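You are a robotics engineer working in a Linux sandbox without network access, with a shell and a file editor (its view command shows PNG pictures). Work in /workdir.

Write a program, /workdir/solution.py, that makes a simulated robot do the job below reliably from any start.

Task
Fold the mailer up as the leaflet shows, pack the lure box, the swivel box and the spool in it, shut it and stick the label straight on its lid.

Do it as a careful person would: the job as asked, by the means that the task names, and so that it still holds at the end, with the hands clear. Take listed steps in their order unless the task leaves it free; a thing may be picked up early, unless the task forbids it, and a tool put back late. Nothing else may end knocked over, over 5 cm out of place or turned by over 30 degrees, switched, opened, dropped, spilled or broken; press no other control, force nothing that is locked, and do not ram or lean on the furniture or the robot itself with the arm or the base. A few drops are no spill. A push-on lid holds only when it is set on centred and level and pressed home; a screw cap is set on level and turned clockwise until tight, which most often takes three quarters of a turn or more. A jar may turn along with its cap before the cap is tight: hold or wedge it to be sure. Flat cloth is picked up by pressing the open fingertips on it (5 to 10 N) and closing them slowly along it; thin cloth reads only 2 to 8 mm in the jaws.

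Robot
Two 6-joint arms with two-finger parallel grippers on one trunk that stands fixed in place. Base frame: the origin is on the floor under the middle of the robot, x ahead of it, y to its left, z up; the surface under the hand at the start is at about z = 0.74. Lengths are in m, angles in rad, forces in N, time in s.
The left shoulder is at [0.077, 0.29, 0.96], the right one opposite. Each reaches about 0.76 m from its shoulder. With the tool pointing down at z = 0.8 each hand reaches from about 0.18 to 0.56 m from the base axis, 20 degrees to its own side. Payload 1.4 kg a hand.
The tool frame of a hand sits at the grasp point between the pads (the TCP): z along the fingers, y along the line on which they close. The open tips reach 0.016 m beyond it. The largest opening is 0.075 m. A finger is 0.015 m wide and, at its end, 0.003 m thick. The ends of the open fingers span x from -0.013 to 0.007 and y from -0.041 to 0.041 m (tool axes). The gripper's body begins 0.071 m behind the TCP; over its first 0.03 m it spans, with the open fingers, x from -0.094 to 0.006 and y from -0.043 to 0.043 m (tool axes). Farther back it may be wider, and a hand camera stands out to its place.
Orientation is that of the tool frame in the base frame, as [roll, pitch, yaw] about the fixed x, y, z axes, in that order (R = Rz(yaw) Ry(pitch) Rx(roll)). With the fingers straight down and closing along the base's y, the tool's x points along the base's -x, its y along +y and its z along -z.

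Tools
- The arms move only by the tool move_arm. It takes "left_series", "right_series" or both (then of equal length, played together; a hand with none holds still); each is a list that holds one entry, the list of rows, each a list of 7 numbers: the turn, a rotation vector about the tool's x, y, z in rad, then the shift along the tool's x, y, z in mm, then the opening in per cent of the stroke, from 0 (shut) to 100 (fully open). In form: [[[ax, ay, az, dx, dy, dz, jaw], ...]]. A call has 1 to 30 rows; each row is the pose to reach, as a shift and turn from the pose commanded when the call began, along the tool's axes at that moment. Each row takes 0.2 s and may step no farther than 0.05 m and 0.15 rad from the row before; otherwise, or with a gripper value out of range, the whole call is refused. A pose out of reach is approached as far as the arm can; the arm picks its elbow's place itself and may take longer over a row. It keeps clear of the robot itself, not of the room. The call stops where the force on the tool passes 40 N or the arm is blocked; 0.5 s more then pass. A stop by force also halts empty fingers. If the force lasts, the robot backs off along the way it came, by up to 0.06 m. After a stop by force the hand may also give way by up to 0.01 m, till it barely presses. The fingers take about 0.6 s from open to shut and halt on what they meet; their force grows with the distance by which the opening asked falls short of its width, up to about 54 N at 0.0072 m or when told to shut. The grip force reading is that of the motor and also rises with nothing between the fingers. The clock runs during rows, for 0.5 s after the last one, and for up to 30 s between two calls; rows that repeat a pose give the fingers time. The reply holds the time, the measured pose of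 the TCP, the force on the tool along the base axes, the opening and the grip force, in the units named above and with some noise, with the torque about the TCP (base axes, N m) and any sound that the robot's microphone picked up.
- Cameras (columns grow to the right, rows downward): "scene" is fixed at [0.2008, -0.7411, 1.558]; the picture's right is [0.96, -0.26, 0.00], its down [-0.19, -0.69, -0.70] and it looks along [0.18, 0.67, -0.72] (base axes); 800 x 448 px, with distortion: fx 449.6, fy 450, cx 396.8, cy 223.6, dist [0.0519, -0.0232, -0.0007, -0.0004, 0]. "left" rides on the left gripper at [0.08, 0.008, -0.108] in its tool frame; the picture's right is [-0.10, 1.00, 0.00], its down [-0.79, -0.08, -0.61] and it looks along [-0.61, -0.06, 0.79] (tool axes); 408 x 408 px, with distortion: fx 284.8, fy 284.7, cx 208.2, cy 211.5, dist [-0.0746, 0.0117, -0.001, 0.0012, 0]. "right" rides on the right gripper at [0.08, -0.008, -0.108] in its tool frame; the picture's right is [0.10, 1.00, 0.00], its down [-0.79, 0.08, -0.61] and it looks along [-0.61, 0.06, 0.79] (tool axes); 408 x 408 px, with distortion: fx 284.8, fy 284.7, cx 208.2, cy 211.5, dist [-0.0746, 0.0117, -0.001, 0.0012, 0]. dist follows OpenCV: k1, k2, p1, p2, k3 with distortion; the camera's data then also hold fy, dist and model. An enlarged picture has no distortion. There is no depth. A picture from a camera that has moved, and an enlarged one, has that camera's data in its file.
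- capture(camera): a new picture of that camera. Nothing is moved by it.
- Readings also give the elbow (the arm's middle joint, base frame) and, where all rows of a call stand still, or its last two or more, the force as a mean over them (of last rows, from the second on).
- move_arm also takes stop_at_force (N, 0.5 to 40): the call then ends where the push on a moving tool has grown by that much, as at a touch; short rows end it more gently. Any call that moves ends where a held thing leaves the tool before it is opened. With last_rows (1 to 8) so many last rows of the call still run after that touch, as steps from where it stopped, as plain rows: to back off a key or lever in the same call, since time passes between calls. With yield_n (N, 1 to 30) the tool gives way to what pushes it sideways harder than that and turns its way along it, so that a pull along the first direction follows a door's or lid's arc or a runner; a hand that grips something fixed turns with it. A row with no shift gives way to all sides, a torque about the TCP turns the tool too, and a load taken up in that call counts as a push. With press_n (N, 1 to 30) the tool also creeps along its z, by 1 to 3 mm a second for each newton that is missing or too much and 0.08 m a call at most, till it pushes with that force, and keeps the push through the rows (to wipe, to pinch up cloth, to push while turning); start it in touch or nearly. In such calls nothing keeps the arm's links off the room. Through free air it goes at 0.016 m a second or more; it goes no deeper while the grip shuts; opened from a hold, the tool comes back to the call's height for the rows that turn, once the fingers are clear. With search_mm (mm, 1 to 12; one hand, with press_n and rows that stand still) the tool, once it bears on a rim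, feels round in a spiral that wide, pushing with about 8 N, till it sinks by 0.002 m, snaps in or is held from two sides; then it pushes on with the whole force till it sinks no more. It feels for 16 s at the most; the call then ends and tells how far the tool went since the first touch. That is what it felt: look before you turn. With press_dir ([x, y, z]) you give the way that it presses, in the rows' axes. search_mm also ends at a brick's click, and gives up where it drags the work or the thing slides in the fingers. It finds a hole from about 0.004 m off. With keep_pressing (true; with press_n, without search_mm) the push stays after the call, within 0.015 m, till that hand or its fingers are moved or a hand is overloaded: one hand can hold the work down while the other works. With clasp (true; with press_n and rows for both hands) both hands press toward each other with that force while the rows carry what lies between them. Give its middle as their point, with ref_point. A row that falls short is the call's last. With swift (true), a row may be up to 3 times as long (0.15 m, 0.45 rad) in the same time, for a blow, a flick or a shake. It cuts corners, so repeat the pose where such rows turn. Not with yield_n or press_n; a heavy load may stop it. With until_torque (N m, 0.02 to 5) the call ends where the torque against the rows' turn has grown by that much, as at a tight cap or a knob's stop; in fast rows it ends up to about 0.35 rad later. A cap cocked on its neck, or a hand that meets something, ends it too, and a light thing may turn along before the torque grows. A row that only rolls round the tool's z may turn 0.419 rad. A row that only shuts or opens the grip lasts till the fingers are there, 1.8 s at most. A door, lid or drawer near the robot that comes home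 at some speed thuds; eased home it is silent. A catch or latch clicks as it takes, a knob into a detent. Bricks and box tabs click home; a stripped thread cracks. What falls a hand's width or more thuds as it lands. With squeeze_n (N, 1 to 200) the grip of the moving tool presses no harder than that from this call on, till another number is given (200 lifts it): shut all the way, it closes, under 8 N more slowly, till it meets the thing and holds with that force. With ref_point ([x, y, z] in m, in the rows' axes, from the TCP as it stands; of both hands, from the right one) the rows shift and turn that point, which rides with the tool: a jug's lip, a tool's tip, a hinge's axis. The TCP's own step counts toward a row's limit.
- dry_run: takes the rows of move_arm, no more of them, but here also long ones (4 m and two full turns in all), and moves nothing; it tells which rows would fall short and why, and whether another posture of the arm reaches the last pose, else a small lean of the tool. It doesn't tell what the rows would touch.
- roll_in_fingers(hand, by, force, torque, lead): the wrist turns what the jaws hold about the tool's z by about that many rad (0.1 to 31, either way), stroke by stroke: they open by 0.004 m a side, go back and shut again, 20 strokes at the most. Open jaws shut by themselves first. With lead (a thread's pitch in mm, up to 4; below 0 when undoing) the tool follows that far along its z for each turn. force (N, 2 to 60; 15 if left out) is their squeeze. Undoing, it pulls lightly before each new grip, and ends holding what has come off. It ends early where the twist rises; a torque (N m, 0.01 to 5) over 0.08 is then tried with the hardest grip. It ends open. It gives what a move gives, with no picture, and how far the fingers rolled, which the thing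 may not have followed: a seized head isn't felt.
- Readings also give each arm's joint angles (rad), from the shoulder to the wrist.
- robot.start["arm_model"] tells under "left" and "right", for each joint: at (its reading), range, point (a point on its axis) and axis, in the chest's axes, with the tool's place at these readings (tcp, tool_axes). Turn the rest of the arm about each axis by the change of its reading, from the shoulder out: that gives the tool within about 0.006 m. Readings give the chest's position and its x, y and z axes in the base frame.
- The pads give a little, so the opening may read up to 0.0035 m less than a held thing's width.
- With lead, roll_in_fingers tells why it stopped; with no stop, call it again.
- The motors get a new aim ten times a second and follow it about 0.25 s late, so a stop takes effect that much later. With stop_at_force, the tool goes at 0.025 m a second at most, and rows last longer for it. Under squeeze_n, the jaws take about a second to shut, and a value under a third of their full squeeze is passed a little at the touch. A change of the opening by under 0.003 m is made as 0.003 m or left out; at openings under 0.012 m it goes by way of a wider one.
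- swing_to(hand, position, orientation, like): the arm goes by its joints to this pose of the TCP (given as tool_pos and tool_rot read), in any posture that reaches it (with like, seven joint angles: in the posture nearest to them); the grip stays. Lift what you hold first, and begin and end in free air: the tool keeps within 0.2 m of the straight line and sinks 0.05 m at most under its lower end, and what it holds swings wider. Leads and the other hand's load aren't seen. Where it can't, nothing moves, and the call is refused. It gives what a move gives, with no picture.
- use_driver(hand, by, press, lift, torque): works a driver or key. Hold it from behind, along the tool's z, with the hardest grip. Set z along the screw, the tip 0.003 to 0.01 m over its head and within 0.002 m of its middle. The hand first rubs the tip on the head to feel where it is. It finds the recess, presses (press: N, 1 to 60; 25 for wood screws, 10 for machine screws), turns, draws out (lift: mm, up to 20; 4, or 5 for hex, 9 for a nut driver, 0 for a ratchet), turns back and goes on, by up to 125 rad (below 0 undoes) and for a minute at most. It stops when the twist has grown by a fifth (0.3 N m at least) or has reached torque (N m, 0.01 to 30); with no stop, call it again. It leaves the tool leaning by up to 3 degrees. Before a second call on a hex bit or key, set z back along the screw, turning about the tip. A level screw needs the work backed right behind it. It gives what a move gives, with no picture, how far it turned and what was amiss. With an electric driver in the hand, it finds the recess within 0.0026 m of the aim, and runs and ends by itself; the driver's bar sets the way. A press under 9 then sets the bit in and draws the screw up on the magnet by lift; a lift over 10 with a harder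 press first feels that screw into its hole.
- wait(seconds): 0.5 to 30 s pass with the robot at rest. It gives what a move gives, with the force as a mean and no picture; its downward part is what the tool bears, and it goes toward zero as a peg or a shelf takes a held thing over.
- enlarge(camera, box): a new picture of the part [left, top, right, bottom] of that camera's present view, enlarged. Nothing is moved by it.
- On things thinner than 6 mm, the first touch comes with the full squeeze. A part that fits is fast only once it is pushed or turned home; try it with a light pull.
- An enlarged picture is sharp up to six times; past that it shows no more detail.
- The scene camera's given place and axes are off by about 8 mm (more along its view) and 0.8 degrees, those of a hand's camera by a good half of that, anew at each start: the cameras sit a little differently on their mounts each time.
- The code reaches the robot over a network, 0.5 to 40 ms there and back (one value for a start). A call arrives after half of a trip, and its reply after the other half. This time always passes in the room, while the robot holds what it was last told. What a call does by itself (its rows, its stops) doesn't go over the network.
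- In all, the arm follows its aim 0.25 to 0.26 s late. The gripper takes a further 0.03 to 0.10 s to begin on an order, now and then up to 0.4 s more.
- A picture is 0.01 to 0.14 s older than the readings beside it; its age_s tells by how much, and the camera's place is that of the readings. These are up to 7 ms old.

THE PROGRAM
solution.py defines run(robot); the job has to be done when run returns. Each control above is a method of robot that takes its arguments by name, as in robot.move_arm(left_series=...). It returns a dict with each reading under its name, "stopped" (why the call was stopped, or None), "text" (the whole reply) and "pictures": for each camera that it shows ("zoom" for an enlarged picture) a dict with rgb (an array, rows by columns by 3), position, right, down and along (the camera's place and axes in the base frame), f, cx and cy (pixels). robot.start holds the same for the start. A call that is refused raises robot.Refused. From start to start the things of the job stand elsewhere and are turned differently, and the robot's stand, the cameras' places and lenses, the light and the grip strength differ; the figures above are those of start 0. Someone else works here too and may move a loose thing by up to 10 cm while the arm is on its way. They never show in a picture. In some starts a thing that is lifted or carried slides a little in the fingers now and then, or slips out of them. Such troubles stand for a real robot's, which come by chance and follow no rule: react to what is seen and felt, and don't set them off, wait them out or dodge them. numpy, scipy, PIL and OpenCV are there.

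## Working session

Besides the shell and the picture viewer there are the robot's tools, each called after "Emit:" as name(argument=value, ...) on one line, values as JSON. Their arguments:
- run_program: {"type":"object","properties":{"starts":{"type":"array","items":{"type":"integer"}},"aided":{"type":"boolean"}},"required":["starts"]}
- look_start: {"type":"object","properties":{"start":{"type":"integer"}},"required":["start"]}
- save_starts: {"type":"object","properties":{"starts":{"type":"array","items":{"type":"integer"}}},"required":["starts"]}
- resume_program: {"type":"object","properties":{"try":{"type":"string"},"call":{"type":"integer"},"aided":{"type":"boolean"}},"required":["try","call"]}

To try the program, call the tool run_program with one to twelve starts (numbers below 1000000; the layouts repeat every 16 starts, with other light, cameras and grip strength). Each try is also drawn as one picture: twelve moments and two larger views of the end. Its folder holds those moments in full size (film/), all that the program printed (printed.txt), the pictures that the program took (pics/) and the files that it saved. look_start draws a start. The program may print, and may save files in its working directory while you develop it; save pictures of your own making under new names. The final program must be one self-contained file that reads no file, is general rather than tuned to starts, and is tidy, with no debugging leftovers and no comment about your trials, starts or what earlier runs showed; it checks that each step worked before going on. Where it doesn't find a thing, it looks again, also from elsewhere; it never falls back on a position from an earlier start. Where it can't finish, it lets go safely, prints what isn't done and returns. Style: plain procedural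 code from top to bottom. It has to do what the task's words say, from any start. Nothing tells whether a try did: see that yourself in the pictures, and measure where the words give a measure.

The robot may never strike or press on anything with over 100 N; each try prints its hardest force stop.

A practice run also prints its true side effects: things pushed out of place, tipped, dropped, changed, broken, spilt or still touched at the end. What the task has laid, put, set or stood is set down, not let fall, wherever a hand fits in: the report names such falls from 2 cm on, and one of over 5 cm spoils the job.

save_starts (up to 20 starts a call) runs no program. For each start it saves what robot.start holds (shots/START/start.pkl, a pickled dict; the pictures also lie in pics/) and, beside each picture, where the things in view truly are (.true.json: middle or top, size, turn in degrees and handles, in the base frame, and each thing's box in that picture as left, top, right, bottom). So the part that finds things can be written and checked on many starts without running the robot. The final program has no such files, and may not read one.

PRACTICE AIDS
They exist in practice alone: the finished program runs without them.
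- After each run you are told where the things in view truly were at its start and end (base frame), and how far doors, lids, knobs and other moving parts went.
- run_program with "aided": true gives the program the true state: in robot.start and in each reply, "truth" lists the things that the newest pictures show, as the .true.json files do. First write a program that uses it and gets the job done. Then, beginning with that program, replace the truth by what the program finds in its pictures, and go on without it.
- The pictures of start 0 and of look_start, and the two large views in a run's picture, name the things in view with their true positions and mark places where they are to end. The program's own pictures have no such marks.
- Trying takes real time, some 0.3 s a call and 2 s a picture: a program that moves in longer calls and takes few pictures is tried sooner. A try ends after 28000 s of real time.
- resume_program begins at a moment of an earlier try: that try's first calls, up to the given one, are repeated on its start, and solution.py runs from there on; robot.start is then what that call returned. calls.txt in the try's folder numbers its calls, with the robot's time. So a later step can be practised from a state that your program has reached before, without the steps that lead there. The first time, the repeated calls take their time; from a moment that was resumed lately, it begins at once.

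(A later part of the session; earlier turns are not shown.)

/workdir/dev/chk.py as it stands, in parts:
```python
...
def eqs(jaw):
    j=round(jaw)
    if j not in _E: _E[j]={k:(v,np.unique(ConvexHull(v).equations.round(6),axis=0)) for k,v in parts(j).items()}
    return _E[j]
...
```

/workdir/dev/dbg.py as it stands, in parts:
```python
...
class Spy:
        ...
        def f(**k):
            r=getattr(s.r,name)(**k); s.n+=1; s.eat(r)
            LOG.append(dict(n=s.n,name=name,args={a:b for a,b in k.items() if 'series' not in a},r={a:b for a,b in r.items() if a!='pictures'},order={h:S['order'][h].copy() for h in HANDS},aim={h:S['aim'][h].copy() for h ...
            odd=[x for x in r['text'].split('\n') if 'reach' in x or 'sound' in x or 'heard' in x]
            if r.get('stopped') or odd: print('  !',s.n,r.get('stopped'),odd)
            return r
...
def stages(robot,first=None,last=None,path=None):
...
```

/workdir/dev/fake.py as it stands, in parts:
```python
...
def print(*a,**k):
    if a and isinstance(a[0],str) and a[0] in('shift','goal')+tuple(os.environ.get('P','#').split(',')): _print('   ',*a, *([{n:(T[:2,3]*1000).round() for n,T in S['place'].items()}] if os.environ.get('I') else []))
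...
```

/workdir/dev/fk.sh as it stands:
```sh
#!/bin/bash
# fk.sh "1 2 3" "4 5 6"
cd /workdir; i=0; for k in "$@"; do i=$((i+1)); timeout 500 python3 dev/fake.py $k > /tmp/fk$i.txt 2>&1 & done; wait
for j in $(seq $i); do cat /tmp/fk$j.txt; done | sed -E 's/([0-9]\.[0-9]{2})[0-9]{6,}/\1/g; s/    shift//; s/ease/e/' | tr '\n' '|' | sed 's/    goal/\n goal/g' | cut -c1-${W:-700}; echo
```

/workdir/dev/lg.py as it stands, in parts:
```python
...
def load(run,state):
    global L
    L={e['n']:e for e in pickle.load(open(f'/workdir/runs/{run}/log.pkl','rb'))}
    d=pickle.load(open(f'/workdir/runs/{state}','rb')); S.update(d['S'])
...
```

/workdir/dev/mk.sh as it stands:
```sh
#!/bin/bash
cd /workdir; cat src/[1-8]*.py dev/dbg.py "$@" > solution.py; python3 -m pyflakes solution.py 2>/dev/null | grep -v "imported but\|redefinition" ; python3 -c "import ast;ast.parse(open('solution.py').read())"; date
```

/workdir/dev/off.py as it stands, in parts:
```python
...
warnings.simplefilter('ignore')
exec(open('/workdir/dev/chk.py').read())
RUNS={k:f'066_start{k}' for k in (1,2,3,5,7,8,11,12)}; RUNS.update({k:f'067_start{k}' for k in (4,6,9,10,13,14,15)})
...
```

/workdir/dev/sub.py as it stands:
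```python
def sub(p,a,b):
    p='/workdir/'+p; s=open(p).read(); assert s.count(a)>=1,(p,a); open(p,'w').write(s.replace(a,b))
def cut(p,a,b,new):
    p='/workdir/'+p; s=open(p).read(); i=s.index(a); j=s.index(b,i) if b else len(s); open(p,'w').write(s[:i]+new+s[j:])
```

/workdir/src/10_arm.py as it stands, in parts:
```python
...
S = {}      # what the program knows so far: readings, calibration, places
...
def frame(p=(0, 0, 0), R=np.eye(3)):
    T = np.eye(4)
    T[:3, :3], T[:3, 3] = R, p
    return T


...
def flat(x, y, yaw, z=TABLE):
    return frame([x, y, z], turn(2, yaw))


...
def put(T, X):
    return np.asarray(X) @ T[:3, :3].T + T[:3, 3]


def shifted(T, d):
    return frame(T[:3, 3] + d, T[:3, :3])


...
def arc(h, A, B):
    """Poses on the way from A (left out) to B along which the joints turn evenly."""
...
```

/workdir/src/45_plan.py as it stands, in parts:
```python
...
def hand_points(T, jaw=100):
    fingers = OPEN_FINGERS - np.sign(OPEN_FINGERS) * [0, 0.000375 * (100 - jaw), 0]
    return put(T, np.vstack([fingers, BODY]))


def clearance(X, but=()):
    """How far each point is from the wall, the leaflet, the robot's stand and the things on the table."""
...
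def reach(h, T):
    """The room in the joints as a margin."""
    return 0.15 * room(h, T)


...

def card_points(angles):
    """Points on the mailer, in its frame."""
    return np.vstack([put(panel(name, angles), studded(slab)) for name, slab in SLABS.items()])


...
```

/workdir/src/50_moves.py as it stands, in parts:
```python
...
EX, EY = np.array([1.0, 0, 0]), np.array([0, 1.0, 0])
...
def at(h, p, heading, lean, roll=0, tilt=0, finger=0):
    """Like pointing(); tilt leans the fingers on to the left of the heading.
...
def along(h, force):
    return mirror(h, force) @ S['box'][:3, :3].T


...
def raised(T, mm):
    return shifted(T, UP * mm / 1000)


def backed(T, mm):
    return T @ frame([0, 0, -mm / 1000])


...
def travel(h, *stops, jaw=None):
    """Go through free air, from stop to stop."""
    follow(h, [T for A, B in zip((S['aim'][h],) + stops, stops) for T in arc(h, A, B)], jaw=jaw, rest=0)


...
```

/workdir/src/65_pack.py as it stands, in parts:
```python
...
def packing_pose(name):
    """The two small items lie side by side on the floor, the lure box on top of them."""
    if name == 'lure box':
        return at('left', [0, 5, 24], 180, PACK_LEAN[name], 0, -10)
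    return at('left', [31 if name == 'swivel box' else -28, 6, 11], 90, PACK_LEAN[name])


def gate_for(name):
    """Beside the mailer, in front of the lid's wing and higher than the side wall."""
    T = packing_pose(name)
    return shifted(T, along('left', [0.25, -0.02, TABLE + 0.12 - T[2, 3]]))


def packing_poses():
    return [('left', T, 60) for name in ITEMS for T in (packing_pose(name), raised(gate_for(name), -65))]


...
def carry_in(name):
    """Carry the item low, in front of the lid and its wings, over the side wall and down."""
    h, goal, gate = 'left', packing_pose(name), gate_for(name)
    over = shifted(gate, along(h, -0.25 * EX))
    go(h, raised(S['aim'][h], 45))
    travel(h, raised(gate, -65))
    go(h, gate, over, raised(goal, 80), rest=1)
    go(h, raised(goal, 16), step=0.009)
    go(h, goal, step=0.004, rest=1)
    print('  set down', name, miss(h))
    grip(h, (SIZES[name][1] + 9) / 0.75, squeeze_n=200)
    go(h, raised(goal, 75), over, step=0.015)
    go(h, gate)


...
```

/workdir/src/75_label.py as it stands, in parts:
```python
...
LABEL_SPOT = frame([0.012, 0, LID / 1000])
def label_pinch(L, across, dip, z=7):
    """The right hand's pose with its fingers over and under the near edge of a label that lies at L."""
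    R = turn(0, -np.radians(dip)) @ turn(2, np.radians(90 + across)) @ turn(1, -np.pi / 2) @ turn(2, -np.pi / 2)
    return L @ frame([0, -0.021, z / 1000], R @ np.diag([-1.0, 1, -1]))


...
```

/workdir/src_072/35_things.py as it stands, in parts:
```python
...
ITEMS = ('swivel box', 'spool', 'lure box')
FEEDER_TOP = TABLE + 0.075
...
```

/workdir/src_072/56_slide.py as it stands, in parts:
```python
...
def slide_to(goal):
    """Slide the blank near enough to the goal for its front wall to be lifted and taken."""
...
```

```bash
cd /workdir; cat > /tmp/e.py <<'E'
exec(open('dev/sub.py').read())
sub('src/65_pack.py','''    travel(h, raised(gate, -65))
''','''    low = raised(gate, -65)
    wide = [shifted(low, along(h, [x, y, 0])) for x, y in ((0, 0), (0.01, 0.07), (0.03, 0.13), (0.06, 0.1))]
    travel(h, max(wide, key=lambda via: min(way_room(h, via, low), 0.02)), low)
''')
sub('src/45_plan.py','''def card_points(''','''def way_room(h, *stops):
    """The least margin on the way through these stops, other than that from the items on the table."""
    way = [T for A, B in zip((S['aim'][h],) + stops, stops) for T in arc(h, A, B)]
    return min(min(reach(h, T) + 0.01, clearance(hand_points(T, 60), ITEMS).min()) for T in way[len(way) // 8:])


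def card_points(''')
E
python3 /tmp/e.py; V=carry_in W=1500 dev/fk.sh "2 4 5 7" "9 10 11 1" | sed 's/| left[^|]*//g; s/| right[^|]*//g'
```

```text
 goal [452.  95.] -92.0 0.37 0.56|2 rows 3534 |
 goal [458.  68.] -94.0 0.26 0.62|4 rows 3484 take_label.r cl=-6|
 goal [438. -37.] -100.0 0.21 0.47|   carry_in l go carry_in tip [462. -76. 831.] q [ 50.  66.  33.  66. 121.  70.] ap 27 40 16 20 room 1 7 cl 47 167 [177.  98. 878.] from [342. 144. 795.]|   carry_in l go carry_in tip [444. -84. 860.] q [ 52.  66.  26.  74. 122.  72.] ap 27 27 7 8 room 1 1 cl 149 149 [ 279. -130.  927.] from [462. -76. 751.]|5 rows 3574 pick.l cl=-43; push_blank.l ap=-66; push_blank.r ap=-73; carry_in.l room=(1, 3); bend_tuck.l room=(3, 4)|
 goal [432.  -2.] -102.0 0.21 0.52|7 rows 3714 push_blank.l ap=-32; push_blank.r ap=-32|
 goal [470.  60.] -92.0 0.30 0.62|9 rows 3549 |
 goal [458. -37.] -96.00 0.26 0.48|   carry_in l go carry_in tip [476. -60. 831.] q [ 49.  66.  34.  65. 121.  70.] ap 38 55 16 20 room 2 8 cl 55 183 [185. 105. 878.] from [348. 156. 795.]|   carry_in l go carry_in tip [458. -68. 860.] q [ 51.  66.  28.  73. 121.  72.] ap 38 38 7 8 room 2 2 cl 165 165 [ 295. -120.  927.] from [476. -60. 751.]|10 rows 3470 lift_front_edge.l ap=0; carry_in.l room=(2, 3); take_label.r cl=-46; stick_label.r cl=2|
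 goal [476.  68.] -92.0 0.32 0.57|11 rows 3763 |
 goal [402. -37.] -106.0 0.22 0.46|   carry_in l go carry_in tip [448. -93. 831.] q [ 51.  66.  34.  69. 122.  67.] ap 24 33 16 20 room 3 8 cl 46 151 [176. 100. 878.] from [344. 135. 795.]|   carry_in l go carry_in tip [ 429. -100.  860.] q [ 54.  65.  29.  76. 123.  70.] ap 24 24 7 8 room 3 3 cl 132 132 [ 262. -135.  927.] from [448. -93. 751.]|1 rows 3673 pick.l cl=-50; carry_in.l room=(3, 3); take_label.r cl=-66; stick_label.r cl=-15|
```

```bash
cd /workdir; cat > /tmp/e.py <<'E'
exec(open('dev/sub.py').read())
sub('src/65_pack.py',"for T in (packing_pose(name), raised(gate_for(name), -65))]","for gate in [gate_for(name)]\n            for T in (packing_pose(name), raised(gate, -65), shifted(gate, along('left', -0.25 * EX)))]")
E
python3 /tmp/e.py; cat > /tmp/a.py <<'E'
exec(open('/workdir/dev/chk.py').read())
for dip in (35,45,55):
  for a in (2,22,42,62):
    T=label_pinch(flat(0,0,0,0),a,dip); print(dip,a,[ (k,round(put(T,v[0])[:,2].min()*1000)) for k,v in eqs(19).items() if k in ('F-1','F+1','body','cam')],T[:3,2].round(2),T[:3,0].round(2))
E
python3 /tmp/a.py; cat > dev/e42.py <<'E'
LID=3; LABEL_SPOT=frame([0.012,0,0.003])
def fold_up():
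    slide_to(S['station'])
def run(robot):
    global pack,fold_wings,shut_lid,front_poses,folding_poses
    pack=fold_wings=shut_lid=lambda *a:None
    def fp():
        T = label_pinch(S['box'] @ LABEL_SPOT, 30, 40)
        return [('right', P, 20) for P in (T, raised(T, 80), backed(T, 40))]+[('left',at('left',[-8,12,3],175,40),0)]
    front_poses=folding_poses=fp
    stages(robot)
E
dev/mk.sh dev/e42.py
```

```text
35 2 [('F-1', 12), ('F+1', 29), ('body', 19), ('cam', 52)] [-0.   0.8 -0.6] [-1. -0.  0.]
35 22 [('F-1', 3), ('F+1', 20), ('body', -3), ('cam', 59)] [-0.4  0.8 -0.5] [-0.9 -0.3  0.2]
35 42 [('F-1', -21), ('F+1', 9), ('body', -29), ('cam', 57)] [-0.7  0.6 -0.4] [-0.7 -0.6  0.4]
35 62 [('F-1', -44), ('F+1', -14), ('body', -54), ('cam', 46)] [-0.9  0.4 -0.3] [-0.5 -0.7  0.5]
45 2 [('F-1', 17), ('F+1', 32), ('body', 35), ('cam', 70)] [-0.   0.7 -0.7] [-1. -0.  0.]
45 22 [('F-1', 6), ('F+1', 21), ('body', 7), ('cam', 78)] [-0.4  0.7 -0.7] [-0.9 -0.3  0.3]
45 42 [('F-1', -18), ('F+1', 7), ('body', -24), ('cam', 76)] [-0.7  0.5 -0.5] [-0.7 -0.5  0.5]
45 62 [('F-1', -47), ('F+1', -21), ('body', -55), ('cam', 63)] [-0.9  0.3 -0.3] [-0.5 -0.6  0.6]
55 2 [('F-1', 22), ('F+1', 34), ('body', 50), ('cam', 86)] [-0.   0.6 -0.8] [-1. -0.  0.]
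55 22 [('F-1', 9), ('F+1', 21), ('body', 18), ('cam', 96)] [-0.4  0.5 -0.8] [-0.9 -0.2  0.3]
55 42 [('F-1', -15), ('F+1', 6), ('body', -18), ('cam', 93)] [-0.7  0.4 -0.6] [-0.7 -0.4  0.6]
55 62 [('F-1', -48), ('F+1', -28), ('body', -54), ('cam', 78)] [-0.9  0.3 -0.4] [-0.5 -0.5  0.7]
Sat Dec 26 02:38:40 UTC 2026
```

```bash
cd /workdir; cat runs/070_start0/printed.txt | head -16 | cut -c1-200; cat > /tmp/a.py <<'E'
exec(open('/workdir/dev/chk.py').read())
LABELS = {0:(0.43,-0.42,-90),1: (0.341, -0.488, -94.0), 2: (0.647, -0.343, -63.0), 3: (0.536, -0.369, -104.0), 4: (0.421, -0.354, -108.0), 5: (0.396, -0.54, -66.0), 6: (0.357, -0.345, -123.0), 7: (0.435, -0.435, -57.0), 8: (0.548, -0.396, -98.0), 9: (0.435, -0.378, -94.0), 10: (0.347, -0.492, -93.0), 11: (0.515, -0.387, -68.0), 12: (0.492, -0.314, -64.0), 13: (0.33, -0.387, -100.0), 14: (0.408, -0.506, -80.0), 15: (0.34, -0.455, -109.0)}
h='right'
for k,(x,y,w) in LABELS.items():
    L=flat(x,y,np.radians(w),FEEDER_TOP)
    def merit(angles):
        T = label_pinch(L, *angles, 5)
        return (min(0.03, *(reach(h, P) for P in (T, backed(T, 40), raised(T, 60))))- 0.0002 * (abs(angles[0] - 22) + 2 * angles[1]))
    r=sorted(product(range(2, 63, 10), (35, 45, 55)), key=merit, reverse=True)
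    print(k,r[:6])
for dip in (35,45,55):
  for a in (22,32,42,52):
    T=label_pinch(flat(0,0,0,0),a,dip); P=[]
    for k,v in eqs(19).items():
        V=put(T,v[0])*1000; P+=[p+(q-p)*t for p in V for q in V for t in np.linspace(0,1,11)]
    P=np.array(P); f=P[(abs(P[:,0])<62)&(P[:,1]>-12)]; l=P[(abs(P[:,0]+12)<95)&(abs(P[:,1])<49)]
    print(dip,a,'feeder',f[:,2].min().round()-2 if len(f) else None,'lid',l[:,2].min().round())
E
python3 /tmp/a.py; python3 - <<'E'
import json,glob
d=json.load(open(glob.glob('/workdir/shots/1/pics/*scene*.true.json')[0]))
for t in (d if isinstance(d,list) else d.get('things',d)):
    if 'label' in str(t.get('name')) or 'feed' in str(t.get('name')): print(t)
E
```

```text
1  dip35: .25 .33 .30 .24 . 5  -   -  dip45: .30 .41 .37 .22 . 5  -   -  dip55: .37 .41 .30 .17 . 3  -   - 
2  dip35: .48 .35  -   -   -   -   -  dip45: .38 .14  -   -   -   -   -  dip55: .15  -   -   -   -   -   - 
3  dip35: .28 .31 .35 .39 .31 .21 .14 dip45: .28 .32 .36 .40 .34 .25 .17 dip55: .28 .32 .37 .41 .37 .28 .21
4  dip35: . 1 . 4 . 9 .17 .27 .19 .14 dip45: .11 .13 .17 .24 .32 .24 .17 dip55: .22 .23 .27 .33 .36 .28 .21
5  dip35: .33 .11  -   -   -   -   -  dip45: .30 .10  -   -   -   -   -  dip55: .25 . 7  -   -   -   -   - 
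6  dip35:  -   -   -   -  . 1 b11 .14 dip45: . 1  -   -   -  . 7 .15 .17 dip55: . 3 . 6 . 6 . 8 .13 .19 .21
7  dip35: .33 .25 . 3  -   -   -   -  dip45: .40 .22 . 3  -   -   -   -  dip55: .33 .17  -   -   -   -   - 
8  dip35: .36 .39 .43 .35 .26 .19 . 6 dip45: .37 .41 .46 .40 .31 .24  -  dip55: .38 .42 .47 .45 .36 .22  - 
9  dip35: .12 .20 .30 .29 .23 .19  -  dip45: .21 .28 .37 .36 .30 .23  -  dip55: .32 .38 .46 .42 .34 .18  - 
10  dip35: .27 .33 .30 .23 . 3  -   -  dip45: .33 .42 .36 .20 . 4  -   -  dip55: .39 .41 .29 .16 . 2  -   - 
11  dip35: .42 .35 .30 .15  -   -   -  dip45: .51 .44 .31 . 9  -   -   -  dip55: .48 .35 .19  -   -   -   - 
12  dip35: .40 .36 .31 .27 . 2  -   -  dip45: .47 .45 .39 .23 . 0  -   -  dip55: .53 .42 .29 .14  -   -   - 
13  dip35:  -  . 5 .15 .27 .24 .18 . 1 dip45: . 4 .12 .21 .31 .31 .18 . 3 dip55: .13 .19 .27 .36 .28 .16 . 3
14  dip35: .36 .32 .27 . 3  -   -   -  dip45: .46 .39 .21 . 2  -   -   -  dip55: .44 .30 .15  -   -   -   - 
15  dip35: . 2 .12 .22 .27 .23 .17  -  dip45: .11 .19 .28 .35 .30 .17  -  dip55: .21 .27 .35 .39 .28 .14  - 
-53 42 0 ['ok', 'ok', 'ok', 'ok']
0 [(22, 35), (12, 35), (32, 35), (2, 35), (22, 45), (42, 35)]
1 [(22, 35), (12, 35), (32, 35), (2, 35), (22, 45), (42, 35)]
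2 [(22, 35), (12, 35), (2, 35), (12, 45), (2, 45), (2, 55)]
3 [(22, 35), (12, 35), (32, 35), (2, 35), (22, 45), (42, 35)]
4 [(32, 35), (22, 45), (42, 35), (12, 45), (32, 45), (52, 35)]
5 [(12, 35), (2, 35), (12, 45), (2, 45), (12, 55), (2, 55)]
6 [(62, 35), (52, 45), (52, 35), (42, 55), (62, 45), (52, 55)]
7 [(12, 35), (2, 35), (22, 45), (12, 45), (22, 35), (2, 45)]
8 [(22, 35), (12, 35), (32, 35), (2, 35), (22, 45), (42, 35)]
9 [(22, 35), (12, 35), (32, 35), (22, 45), (42, 35), (2, 35)]
10 [(22, 35), (12, 35), (32, 35), (2, 35), (22, 45), (12, 45)]
11 [(22, 35), (12, 35), (32, 35), (2, 35), (22, 45), (12, 45)]
12 [(22, 35), (12, 35), (32, 35), (2, 35), (22, 45), (12, 45)]
13 [(22, 35), (32, 35), (22, 45), (42, 35), (12, 45), (32, 45)]
14 [(22, 35), (12, 35), (2, 35), (22, 45), (12, 45), (2, 45)]
15 [(22, 35), (12, 35), (32, 35), (22, 45), (42, 35), (12, 45)]
35 22 feeder None lid -2.0
35 32 feeder None lid -5.0
35 42 feeder 10.0 lid -12.0
35 52 feeder 2.0 lid -22.0
45 22 feeder None lid -1.0
45 32 feeder 10.0 lid -2.0
45 42 feeder 8.0 lid -11.0
45 52 feeder -1.0 lid -22.0
55 22 feeder 9.0 lid -0.0
55 32 feeder 7.0 lid -1.0
55 42 feeder 6.0 lid -9.0
55 52 feeder -4.0 lid -22.0
{'name': 'label', 'centre': [0.341, -0.488, 0.815], 'size': [0.076, 0.066, 0.0], 'yaw': -94.0, 'tilt': 0, 'foot_top_z': [0.815, 0.816], 'box': [520, 145, 563, 174]}
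```

```bash
cd /workdir && ls && wc -l src/*.py && cat src/75_label.py && cat dev/e42.py
```

```text
dev
old
pics
runs
shots
solution.py
src
src_071
src_072
start0
v
  310 src/10_arm.py
  169 src/20_cam.py
  164 src/30_blank.py
   94 src/35_things.py
   37 src/40_model.py
   74 src/45_plan.py
   94 src/50_moves.py
   88 src/52_look.py
   99 src/54_items.py
  149 src/56_slide.py
  316 src/60_fold.py
   74 src/65_pack.py
  155 src/70_shut.py
   97 src/75_label.py
 1920 total


# ---------------------------------------------------------------- the label

LID = 75        # the height of the shut mailer (mm)
LABEL_SPOT = frame([0.012, 0, LID / 1000])


def label_pinch(L, across, dip, z=7):
    """The right hand's pose with its fingers over and under the near edge of a label that lies at L."""
    R = turn(0, -np.radians(dip)) @ turn(2, np.radians(90 + across)) @ turn(1, -np.pi / 2) @ turn(2, -np.pi / 2)
    return L @ frame([0, -0.021, z / 1000], R @ np.diag([-1.0, 1, -1]))


def take_label():
    """Pinch the label's free edge and twist it off its backing. Returns the angles of the pinch."""
    h = 'right'
    for _ in range(4):
        L = S['place']['feeder'] = seek(h, 'label', FEEDER_TOP, S['place']['feeder'])

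        def merit(angles):
            T = label_pinch(L, *angles, 5)
            return (min(0.03, *(reach(h, P) for P in (T, backed(T, 40), raised(T, 60))))
                    - 0.0002 * (abs(angles[0] - 22) + 2 * angles[1]))

        ranked = sorted(product(range(2, 63, 10), (35, 45, 55)), key=merit, reverse=True)
        angles = next((a for a in ranked[:6] for T in [label_pinch(L, *a, 5)]
                       if reachable(h, [raised(backed(T, 40), 40), backed(T, 28), T, raised(T, 110)])), ranked[0])
        T = label_pinch(L, *angles, 5)
        travel(h, raised(backed(T, 40), 40), jaw=35)
        go(h, backed(T, 28), rest=1)
        go(h, T, step=0.01, rest=1)
        width = grip(h, 0)
        print('  label', angles, width, miss(h)); snap2('pinch', h)
        if width < 0.001:
            T = frame(hand(h)[:3, 3], T[:3, :3])
            for twists in ((-3, -6, -8, -10, -12), (-8, -14, -17, -20)):
                follow(h, [frame(T[:3, 3], L[:3, :3] @ turn(1, np.radians(a)) @ L[:3, :3].T @ T[:3, :3])
                           for a in np.repeat(twists, 2)], [[0, 0, 1.5], [0, 0, 3]])
                go(h, raised(S['aim'][h], 12), step=0.004, push=np.zeros(3), rest=1)
                print('  twisted', miss(h)); snap2('twisted', h)
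                if miss(h)[2] > -6:
                    go(h, raised(T, 110))
                    snap2('up', h)
                    return angles
        go(h, T, push=np.zeros(3), jaw=35, rest=3)
        go(h, backed(T, 30), raised(backed(T, 40), 60))
    raise Failed('the label did not come off the feeder')


def see_label():
    """Where the label lies on the lid, in the mailer's frame, or None."""
    look('left')
    T = find_best([S['picture']], 'label', TABLE + 0.001 + LID / 1000)
    if T is None:
        return None
    T = inv(S['box']) @ T
    print('  label at', T[:3, 3] * 1000, np.degrees(wrap(yaw_of(T), np.pi)))
    return flat(*T[:2, 3], wrap(yaw_of(T), np.pi), LABEL_SPOT[2, 3])


def dab(h, x, y):
    T = at(h, [x, y, LID], 150, 25)
    follow(h, line(S['aim'][h], raised(T, 10)) + [raised(T, 4), T, T, T, T, raised(T, 4), raised(T, 10)],
           [[0, 0, 0]] * (len(line(S['aim'][h], raised(T, 10))) + 2) + [[0, 0, -8]] * 3 + [[0, 0, 0]], rest=0)


def stick_label():
    h = 'right'
    travel('left', aside('left'))
    angles = take_label()
    mark('L')
    T = label_pinch(S['box'] @ LABEL_SPOT, *angles)
    travel(h, raised(T, 105))
    for _ in range(3):
        go(h, raised(T, 14))
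        go(h, T, step=0.004, rest=1)
        seen = see_label()
        if seen is None or abs(yaw_of(seen)) < 0.02 and np.abs(seen - LABEL_SPOT)[:2, 3].max() < 0.005:
            break
        go(h, raised(T, 14), step=0.006)
        T = S['box'] @ LABEL_SPOT @ inv(S['box'] @ seen) @ T
    mark('D')
    spot = at('left', [-1000 * LABEL_SPOT[0, 3] + 4, 12, LID], 175, 40)
    travel('left', raised(spot, 50), jaw=0)
    hold('left', spot, 8)
    T = shifted(T, 0.007 * T[:3, 1] * np.sign(T[2, 1]))
    follow(h, [T] * 4, jaw=19)
    go(h, shifted(T, along(h, -0.038 * EY)), step=0.004)
    go(h, raised(backed(S['aim'][h], 20), 60))
    travel(h, aside(h))
    let_go('left', 14)
    for y, x in product((22, 0, -22), (-25, 0, 25)):
        dab('left', x - 1000 * LABEL_SPOT[0, 3], y)
    go('left', raised(S['aim']['left'], 50))
    seen = see_label()
    need(seen is not None and abs(yaw_of(seen)) < 0.1, 'the label is not straight on the lid')
LID=3; LABEL_SPOT=frame([0.012,0,0.003])
def fold_up():
    slide_to(S['station'])
def run(robot):
    global pack,fold_wings,shut_lid,front_poses,folding_poses
    pack=fold_wings=shut_lid=lambda *a:None
    def fp():
        T = label_pinch(S['box'] @ LABEL_SPOT, 30, 40)
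        return [('right', P, 20) for P in (T, raised(T, 80), backed(T, 40))]+[('left',at('left',[-8,12,3],175,40),0)]
    front_poses=folding_poses=fp
    stages(robot)
```

```bash
cd /workdir && cat src/70_shut.py && cat dev/dbg.py dev/e40.py
```

```text
# ---------------------------------------------------------------- shutting the mailer

# Folding a wing: the front fingertip's place (x, y) and the opening, from row to row.
WING = [(0, 126, 60, 0), (3, 126, 48, 0), (6, 123, 32, 0), (9, 114, 17, 17), (12, 100, 6, 45), (15, 85, 2, 52),
        (18, 70, 4, 48), (21, 56, 12, 39), (24, 46, 22, 28), (27, 39, 31, 19), (29, 37, 34, 16)]


def on_wing(h, x, y, width):
    return at(h, [x, y + width / 2, 120], 180, 62)


def fold_wing(h):
    """Sweep the wing round and squeeze it flat against the lid, so that it springs back to a right angle."""
    T = on_wing(h, 126, 64, 0)
    travel(h, shifted(T, along(h, [0.05, 0, 0.01])), jaw=0)
    go(h, T)
    for first in (0, 12)[:1 + int(S['robot'].start['left_tool_pos'][0] * 1e4) % 2]:
        rows = np.r_[first:30, 29, 29, 27:11:-2]
        path = [ramp(t, *WING) for t in rows]
        forces = [swing(0, EX, np.degrees(np.arctan2(50 - y, x - 82)), 0, ramp(t, (2, 0), (5, 3), (19, 3), (26, 0)), -EY)
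                  for t, (x, y, _) in zip(range(first, 30), path)]
        follow(h, [on_wing(h, *p) for p in path], forces + [np.zeros(3)], [p[2] / 0.75 for p in path], rest=0)
        go(h, on_wing(h, 112, 0, 54), jaw=72)
        see('wing', h); print(miss(h), S['reply'][h+'_grip_width'])


def tuck_pinch(h, angle):
    return on('tuck', {'back': 90, 'lid': angle / 12, 'tuck': angle}, at(h, [45, 246, 1.5], 225, 90, -90))


def on_side_wall():
    return at('right', [89, -30, 78], 120, 55, -90)


def bend_tuck(h):
    """Pinch the tuck flap and bend it forward."""
    T = tuck_pinch(h, 0)
    travel(h, backed(T, 65), jaw=50)
    go(h, T, rest=1)
    go(h, T, jaw=0, rest=3)
    see('pinched', h); print(miss(h), S['reply'][h+'_grip_width'])
    top = max(t for t in range(60, 84, 2) if t == 60 or room(h, tuck_pinch(h, t)) > 0.06)
    follow(h, [tuck_pinch(h, t) for t in np.linspace(0, top, 17)], np.linspace([0, 0, 0], [0, 1.5, 0], 4))
    see('tuck', h); snap('tuck'); print(top, miss(h))
    follow(h, [tuck_pinch(h, t) for t in np.linspace(top, 42, 6)], [0, 0, 0])
    go(h, S['aim'][h], jaw=40, rest=3)
    go(h, backed(S['aim'][h], 70))


def astride(h, lid, tuck, lean):
    """The pose and the opening (mm) with the near fingertip on the tuck flap and the far one on or behind the lid."""
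    angles = {'back': 90, 'lid': lid, 'tuck': tuck}
    near = 1000 * put(panel('tuck', angles), [0.015, 0.2124 + ramp(lid, (20, 0.044), (55, 0.036)), -0.001])
    face, across = panel('lid', angles), swing(0, EY, lean, 1)
    width = max((1000 * face[:3, 3] - near) @ face[:3, 2] / (across @ face[:3, 2]), ramp(tuck, (75, 70), (112, 35)))
    return at(h, near + across * width / 2, 90, lean, 90, 25), width


def on_lid(h, lid, lean, width):
    """The pose with the far fingertip on the lid."""
    spot = 1000 * put(panel('lid', {'back': 90, 'lid': lid}), [0.015, 0.181, -0.001])
    return at(h, spot - swing(0, EY, lean, width / 2), 90, lean, 90, 25)


def tuck_in(h, lid, tuck):
    """Curl the tuck flap under the lid and lower both until the flap hooks behind the front wall."""
    knots = [(0, lid, tuck - 8, 10, 0, 0), (2, lid + 1, tuck, 10, 0, 0), (6, 8, 55, 10, 0.6, 3), (10, 7, 75, 10, 2.4, 6),
             (15, 7, 100, 10, 2.4, 5.5), (19, 10, 120, 12, 1.2, 4.5), (24, 36, 124, 18, 0, 4.5), (29, 58, 121, 24, 0, 4)]
    path = [ramp(t, *knots) for t in range(30)]
    poses, widths = zip(*[astride(h, *p[:3]) for p in path])
    travel(h, raised(poses[0], 40), jaw=widths[0] / 0.75)
    go(h, poses[0])
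    follow(h, poses, [[0, p[3], -p[4]] for p in path], np.array(widths) / 0.75, rest=0)
    see('in'); snap('in'); print(miss(h), S['reply'][h+'_grip_width'])
    steps = np.array([4, 9, 16, 24, 30])
    follow(h, [shifted(poses[-1], along(h, [0, -0.55 * d, 0.35 * d]) / 1000) for d in steps], [0, 0, 0],
           np.minimum(100, (widths[-1] + steps) / 0.75))
    see('hooked'); print(miss(h), S['reply'][h+'_grip_width'])
    go(h, raised(backed(S['aim'][h], 30), 30))


def press_lid(h):
    angles = np.arange(53, 94, 4)
    travel(h, raised(on_lid(h, 50, 24, 75), 40), jaw=100)
    go(h, on_lid(h, 50, 24, 75), step=0.012)
    follow(h, [on_lid(h, a, 24, 75) for a in angles], [-ramp(a, (53, 2), (62, 7), (92, 12)) * UP for a in angles], 100, rest=2)
    see('down'); snap('down'); print(miss(h))
    let_go(h, 50)


def shutting_poses():
    h = 'left'
    poses = [backed(tuck_pinch(h, 0), 65), tuck_pinch(h, 0), tuck_pinch(h, 75), raised(astride(h, 6, 25, 10)[0], 40),
             astride(h, 10, 120, 12)[0], on_lid(h, 92, 24, 75)]
    T = label_pinch(S['box'] @ LABEL_SPOT, 30, 40)
    return [(h, P, 80) for P in poses] + [('right', P, 20) for P in (T, raised(T, 80), backed(T, 40), on_side_wall())]


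def fold_wings():
    for h, holder, pinch in (('right', 'left', DEEP), ('left', 'right', SHALLOW)):
        wing = ('wing', -SIDE[h])
        look(holder, doubt=1.5)
        take_front_wall(holder, 90, 0, pinch)
        turn_front_wall(holder, 90)
        shift_mailer(holder, [(h, on_wing(h, *p), 50) for p in ((176, 64, 0), (100, 6, 45), (37, 34, 16), (70, 4, 48))]
                     + [(h, fork(h, 90, 0, 96, -21, 55), 55)], (-96, -84, -72))
        look(h, 'back')
        for _ in range(3):
            fold_wing(h)
            look(h, 'back', guesses=({wing: 92}, {wing: 10}))
            if S['angles'][wing] == 92:
                break
        else:
            raise Failed('a wing does not stay folded')
        travel(h, aside(h))
        if holder == 'right':
            mark('W')
            shift_mailer(holder, shutting_poses(), (-80, -68, -56))
        release_front_wall(holder)


def prebend_tuck():
    """One hand holds the mailer down while the other gives the tuck flap its first bend."""
    look('right', 'lid', doubt=1.5)
    travel('right', raised(backed(on_side_wall(), 30), 25), jaw=0)
    hold('right', on_side_wall(), 12)
    see('held'); print(miss('right'))
    for _ in range(3):
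        look('left', 'lid', 'tuck')
        if S['angles']['tuck'] > 22:
            stand_aside('right')
            return
        bend_tuck('left')
        S['angles'].update(lid=6, tuck=33)
    raise Failed('the tuck flap does not stay bent')


def shut_lid():
    h = 'left'
    S['angles'].update(back=90, lid=2, tuck=0)
    prebend_tuck()
    mark('T')
    states = [dict(lid=lid, tuck=tuck) for lid, tuck in ((6, 35), (6, 75), (32, 72), (55, 110), (72, 98), (90, 90))]
    for _ in range(8):
        lid, tuck = look(h, 'lid', 'tuck', doubt=1.5, guesses=states)
        if lid > 84:
            S['angles'].update(lid=90, tuck=90)
            return
        if lid > 66 or lid > 44 and tuck > 92:
            press_lid(h)
        else:
            tuck_in(h, lid, tuck)
    raise Failed('the lid is not shut')

# ======================= development only
import signal, pickle, time, os, sys, json, traceback
np.set_printoptions(precision=1, suppress=True, linewidth=170)
LOG=[]
class Spy:
    def __init__(s, robot, n=0): s.r=robot; s.start=robot.start; s.Refused=robot.Refused; s.n=n; s.truth={}; s.eat(robot.start)
    def eat(s,r):
        s.fresh=set()
        for t in r.get('truth',[]): s.truth[t['name']]=t; s.fresh.add(t['name'])
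    def __getattr__(s,name):
        def f(**k):
            r=getattr(s.r,name)(**k); s.n+=1; s.eat(r)
            LOG.append(dict(n=s.n,name=name,args={a:b for a,b in k.items() if 'series' not in a},r={a:b for a,b in r.items() if a!='pictures'},order={h:S['order'][h].copy() for h in HANDS},aim={h:S['aim'][h].copy() for h in HANDS},pics=r.get('pictures')))
            odd=[x for x in r['text'].split('\n') if 'reach' in x or 'sound' in x or 'heard' in x]
            if r.get('stopped') or odd: print('  !',s.n,r.get('stopped'),odd)
            return r
        return f
SHORT={'front wall':'F','back wall':'B','lid':'Lid','tuck flap':'Tuck'}
for a,b in (('left','l'),('right','r')):
    SHORT.update({a+' front ear':b+'fe',a+' back ear':b+'be',a+' outer wall':b+'O',a+' wall top':b+'T',a+' inner wall':b+'I',a+' lid wing':b+'W'})
def true_box():
    m=S['robot'].truth['mailer']; return flat(*m['centre'][:2],np.radians(m['yaw']))
def say(tag):
    R=S['robot']; m=R.truth.get('mailer')
    s=' '.join(f"{v}{'' if 'mailer '+k in R.fresh else '~'}={R.truth['mailer '+k]['now']:.0f}" for k,v in SHORT.items() if 'mailer '+k in R.truth and abs(R.truth['mailer '+k]['now'])>0.7 and v not in S.get('mute',()))
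    print(f"[{R.n}] {tag}:",(f"M({m['centre'][0]*1000:.0f},{m['centre'][1]*1000:.0f},{m['centre'][2]*1000:.0f},y{m['yaw']:.0f},t{m['tilt']})" if m else ''),s)
def lag(h): 
    M=S.get('box',np.eye(4)); return (M[:3,:3].T@(hand(h)[:3,3]-S['aim'][h][:3,3])*1000).round(1)
def peek(cam='scene'): return S['robot'].capture(camera=cam)['pictures'][cam]
def snap(name,r=0.17,c=None):
    if 'sc2' not in S: p=peek(); S['sc2']=dict(p,T=frame(p['position'],np.c_[p['right'],p['down'],p['along']]))
    p=S['sc2']; c=S['box'][:3,3]+[0,0,0.04] if c is None else c; u=project(p,c); w=r*p['f']/np.linalg.norm(c-p['T'][:3,3])
    z=S['robot'].enlarge(camera='scene',box=[int(b) for b in [max(0,u[0]-w*1.5),max(0,u[1]-w*.85),min(799,u[0]+w*1.5),min(447,u[1]+w*.85)]])['pictures']['zoom']
    cv2.imwrite(f"s{S['robot'].n:03d}_{name}.png",z['rgb'][...,::-1]); return z
def mark(name):
    pickle.dump(dict(n=S['robot'].n,truth=S['robot'].truth,S={k:v for k,v in S.items() if k!='robot'}),open(f'state_{name}.pkl','wb')); print('==',name,S['robot'].n,round(S['reply']['time']))
def resume(robot,path):
    d=pickle.load(open(path,'rb')); S.update(d['S']); S['robot']=Spy(robot,d['n']); S['robot'].truth={**d['truth'],**S['robot'].truth}
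def guarded(body,seconds):
    def ring(*a): raise TimeoutError('watchdog')
    signal.signal(signal.SIGALRM,ring); signal.alarm(seconds)
    try: body()
    except Exception: traceback.print_exc(file=sys.stdout)
    finally:
        signal.alarm(0); pickle.dump(LOG,open('log.pkl','wb'))
def force(h): return (S['box'][:3,:3].T@S['reply'][h+'_contact_force']).round(1)
KEYS={'front':'front wall','back':'back wall','lid':'lid','tuck':'tuck flap'}
for s_,n_ in ((-1,'left'),(1,'right')):
    KEYS.update({('front ear',s_):n_+' front ear',('back ear',s_):n_+' back ear',('outer',s_):n_+' outer wall',('top',s_):n_+' wall top',('inner',s_):n_+' inner wall',('wing',s_):n_+' lid wing'})
def true_angles():
    t=S['robot'].truth; return {k:t['mailer '+v]['now'] for k,v in KEYS.items() if 'mailer '+v in t}
def pt(name,p,a): return put(panel(name,a),np.array(p)/1000)*1000
def dry(paths):
    ser={}
    for h,p in paths.items():
        st=TO_TIP@inv(forward(h,S['order'][h])); 
        ser[h+'_series']=[[[*map(float,rotvec(D)),*map(float,1000*D[:3,3]),float(S['jaw'][h])] for D in [st@T@inv(TO_TIP) for T in p]]]
    return S['robot'].r.dry_run(**ser)['text']
def two(p,heading,lean,side,roll,off=(0,0,0)):
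    """lean toward heading, then lean by side (deg) toward heading+90"""
    R=turn(2,np.radians(heading))@turn(1,-np.radians(lean))@turn(0,np.radians(side))@turn(2,np.radians(roll))@np.diag([-1.0,1,-1])
    return S['box']@frame(np.array(p)/1000,R)@frame(-np.array(off)/1000)
def both(stops,step=0.02,rest=1,**k):
    paths={h:[] for h in stops}; cur={h:S['aim'][h] for h in stops}
    for i in range(len(next(iter(stops.values())))):
        n=max(len(line(cur[h],stops[h][i],step)) for h in stops)
        for h in stops:
            A,B=cur[h],stops[h][i]; v,d=rotvec(inv(A)@B),B[:3,3]-A[:3,3]
            paths[h]+=[frame(A[:3,3]+d*j/n,A[:3,:3]@cv2.Rodrigues(v*j/n)[0]) for j in range(1,n+1)]; cur[h]=B
    return play({h:p+p[-1:]*rest for h,p in paths.items()},**k)
def tbox():
    m=S['robot'].truth['mailer']; return shifted(true_box()@frame([0,0.0475*(np.cos(np.radians(m['tilt']))-1),0]),[-0.0015,-0.0035,0])
def rebox(): peek(); S['box']=tbox()
def see(tag,cam='scene',box=False):
    peek(cam); say(tag); a=true_angles()
    if box: S['box']=tbox()
    return a
def rel(h,name):
    T=inv(tbox()@panel(name,true_angles()))@hand(h); print('   tip',h[0],'on',name,T[:3,3]*1000,'z',T[:3,2].round(2)*100,'w',S['reply'][h+'_grip_width'])
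def report_fit(pic,free,state,share):
    R=S['robot']
    if not hasattr(R,'n'): return
    M,ang=state; t=true_angles(); out=''
    if 'mailer' in R.truth and 'C' in S:
        d=inv(M)@S['C']@true_flat(); out=f"err({d[0,3]*1000:.0f},{d[1,3]*1000:.0f},{np.degrees(yaw_of(d)):.1f})"
    print(f"  [{R.n}] look {pic['camera'][0]} {share:.2f} M({M[0,3]*1000:.0f},{M[1,3]*1000:.0f},{np.degrees(yaw_of(M)):.0f})",out,' '.join(f"{SHORT[KEYS[k]]}={ang[k]:.0f}/{t.get(k,-99):.0f}" for k in free))
    im=cv2.resize(pic['rgb'],None,fx=1.5,fy=1.5)[...,::-1].copy()
    for X in mailer_solids(M,ang): cv2.polylines(im,[cv2.convexHull(np.int32(8*(1.5*project(pic,X)+.25)))],True,(255,0,0),1,cv2.LINE_AA,3)
    cv2.imwrite(f'look{R.n:03d}.jpg',im)
    pickle.dump((dict(pic),free,{k:S[k] for k in ('box','angles','tipped')},t),open(f'look{R.n:03d}.pkl','wb'))
def true_flat():
    m=S['robot'].truth['mailer']; return true_box()@frame([0,0.0475*(np.cos(np.radians(m['tilt']))-1)*bool(S.get('tipped')),0])
def snap2(name,h):
    p=picture(h); cv2.imwrite(f"s{S['robot'].n:03d}_{name}.jpg",p['rgb'][...,::-1])
def stages(robot,first=None,last=None,path=None):
    def cal():
        S['overview']=calibrate()
        if 'mailer' in S['robot'].truth: S['C']=S['box']@inv(true_box())
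    def ready(): make_ready(S.pop('overview'))
    def packing():
        for n in ITEMS: pack(n)
    def end():
        for h in HANDS: travel(h,parked(h))
        snap('end'); say('end'); print({k:(v['centre'],v.get('yaw'),v.get('tilt')) for k,v in S['robot'].truth.items() if k in ITEMS+('label','mailer')})
    steps=[('cal',cal),('ready',ready),('fold',fold_up),('pack',packing),('wings',fold_wings),('shut',shut_lid),('label',stick_label),('end',end)]
    names=[n for n,_ in steps]
    def body():
        resume(robot,path) if path else begin(Spy(robot))
        for n,f in steps[names.index(first or 'cal'):names.index(last or 'end')+1]:
            try: f()
            except Failed as e:
                print('FAILED',n,e,[f'{x.name}:{x.lineno}' for x in traceback.extract_tb(e.__traceback__)[1:]]); snap('fail'); snap2('fail','left'); snap2('fail','right'); say('fail'); return
            mark(n)
    out=sys.stdout; sys.stdout=open('out.txt','w',buffering=1); t0=time.time()
    try: guarded(body,3300)
    finally: sys.stdout=out
    L=open('out.txt').read().split('\n'); print(round(time.time()-t0),'s;',' | '.join([l for l in L if l.startswith('==')][-1:]+[l[:230] for l in L if 'FAILED' in l or 'Error' in l]))
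def run(robot): stages(robot)
```

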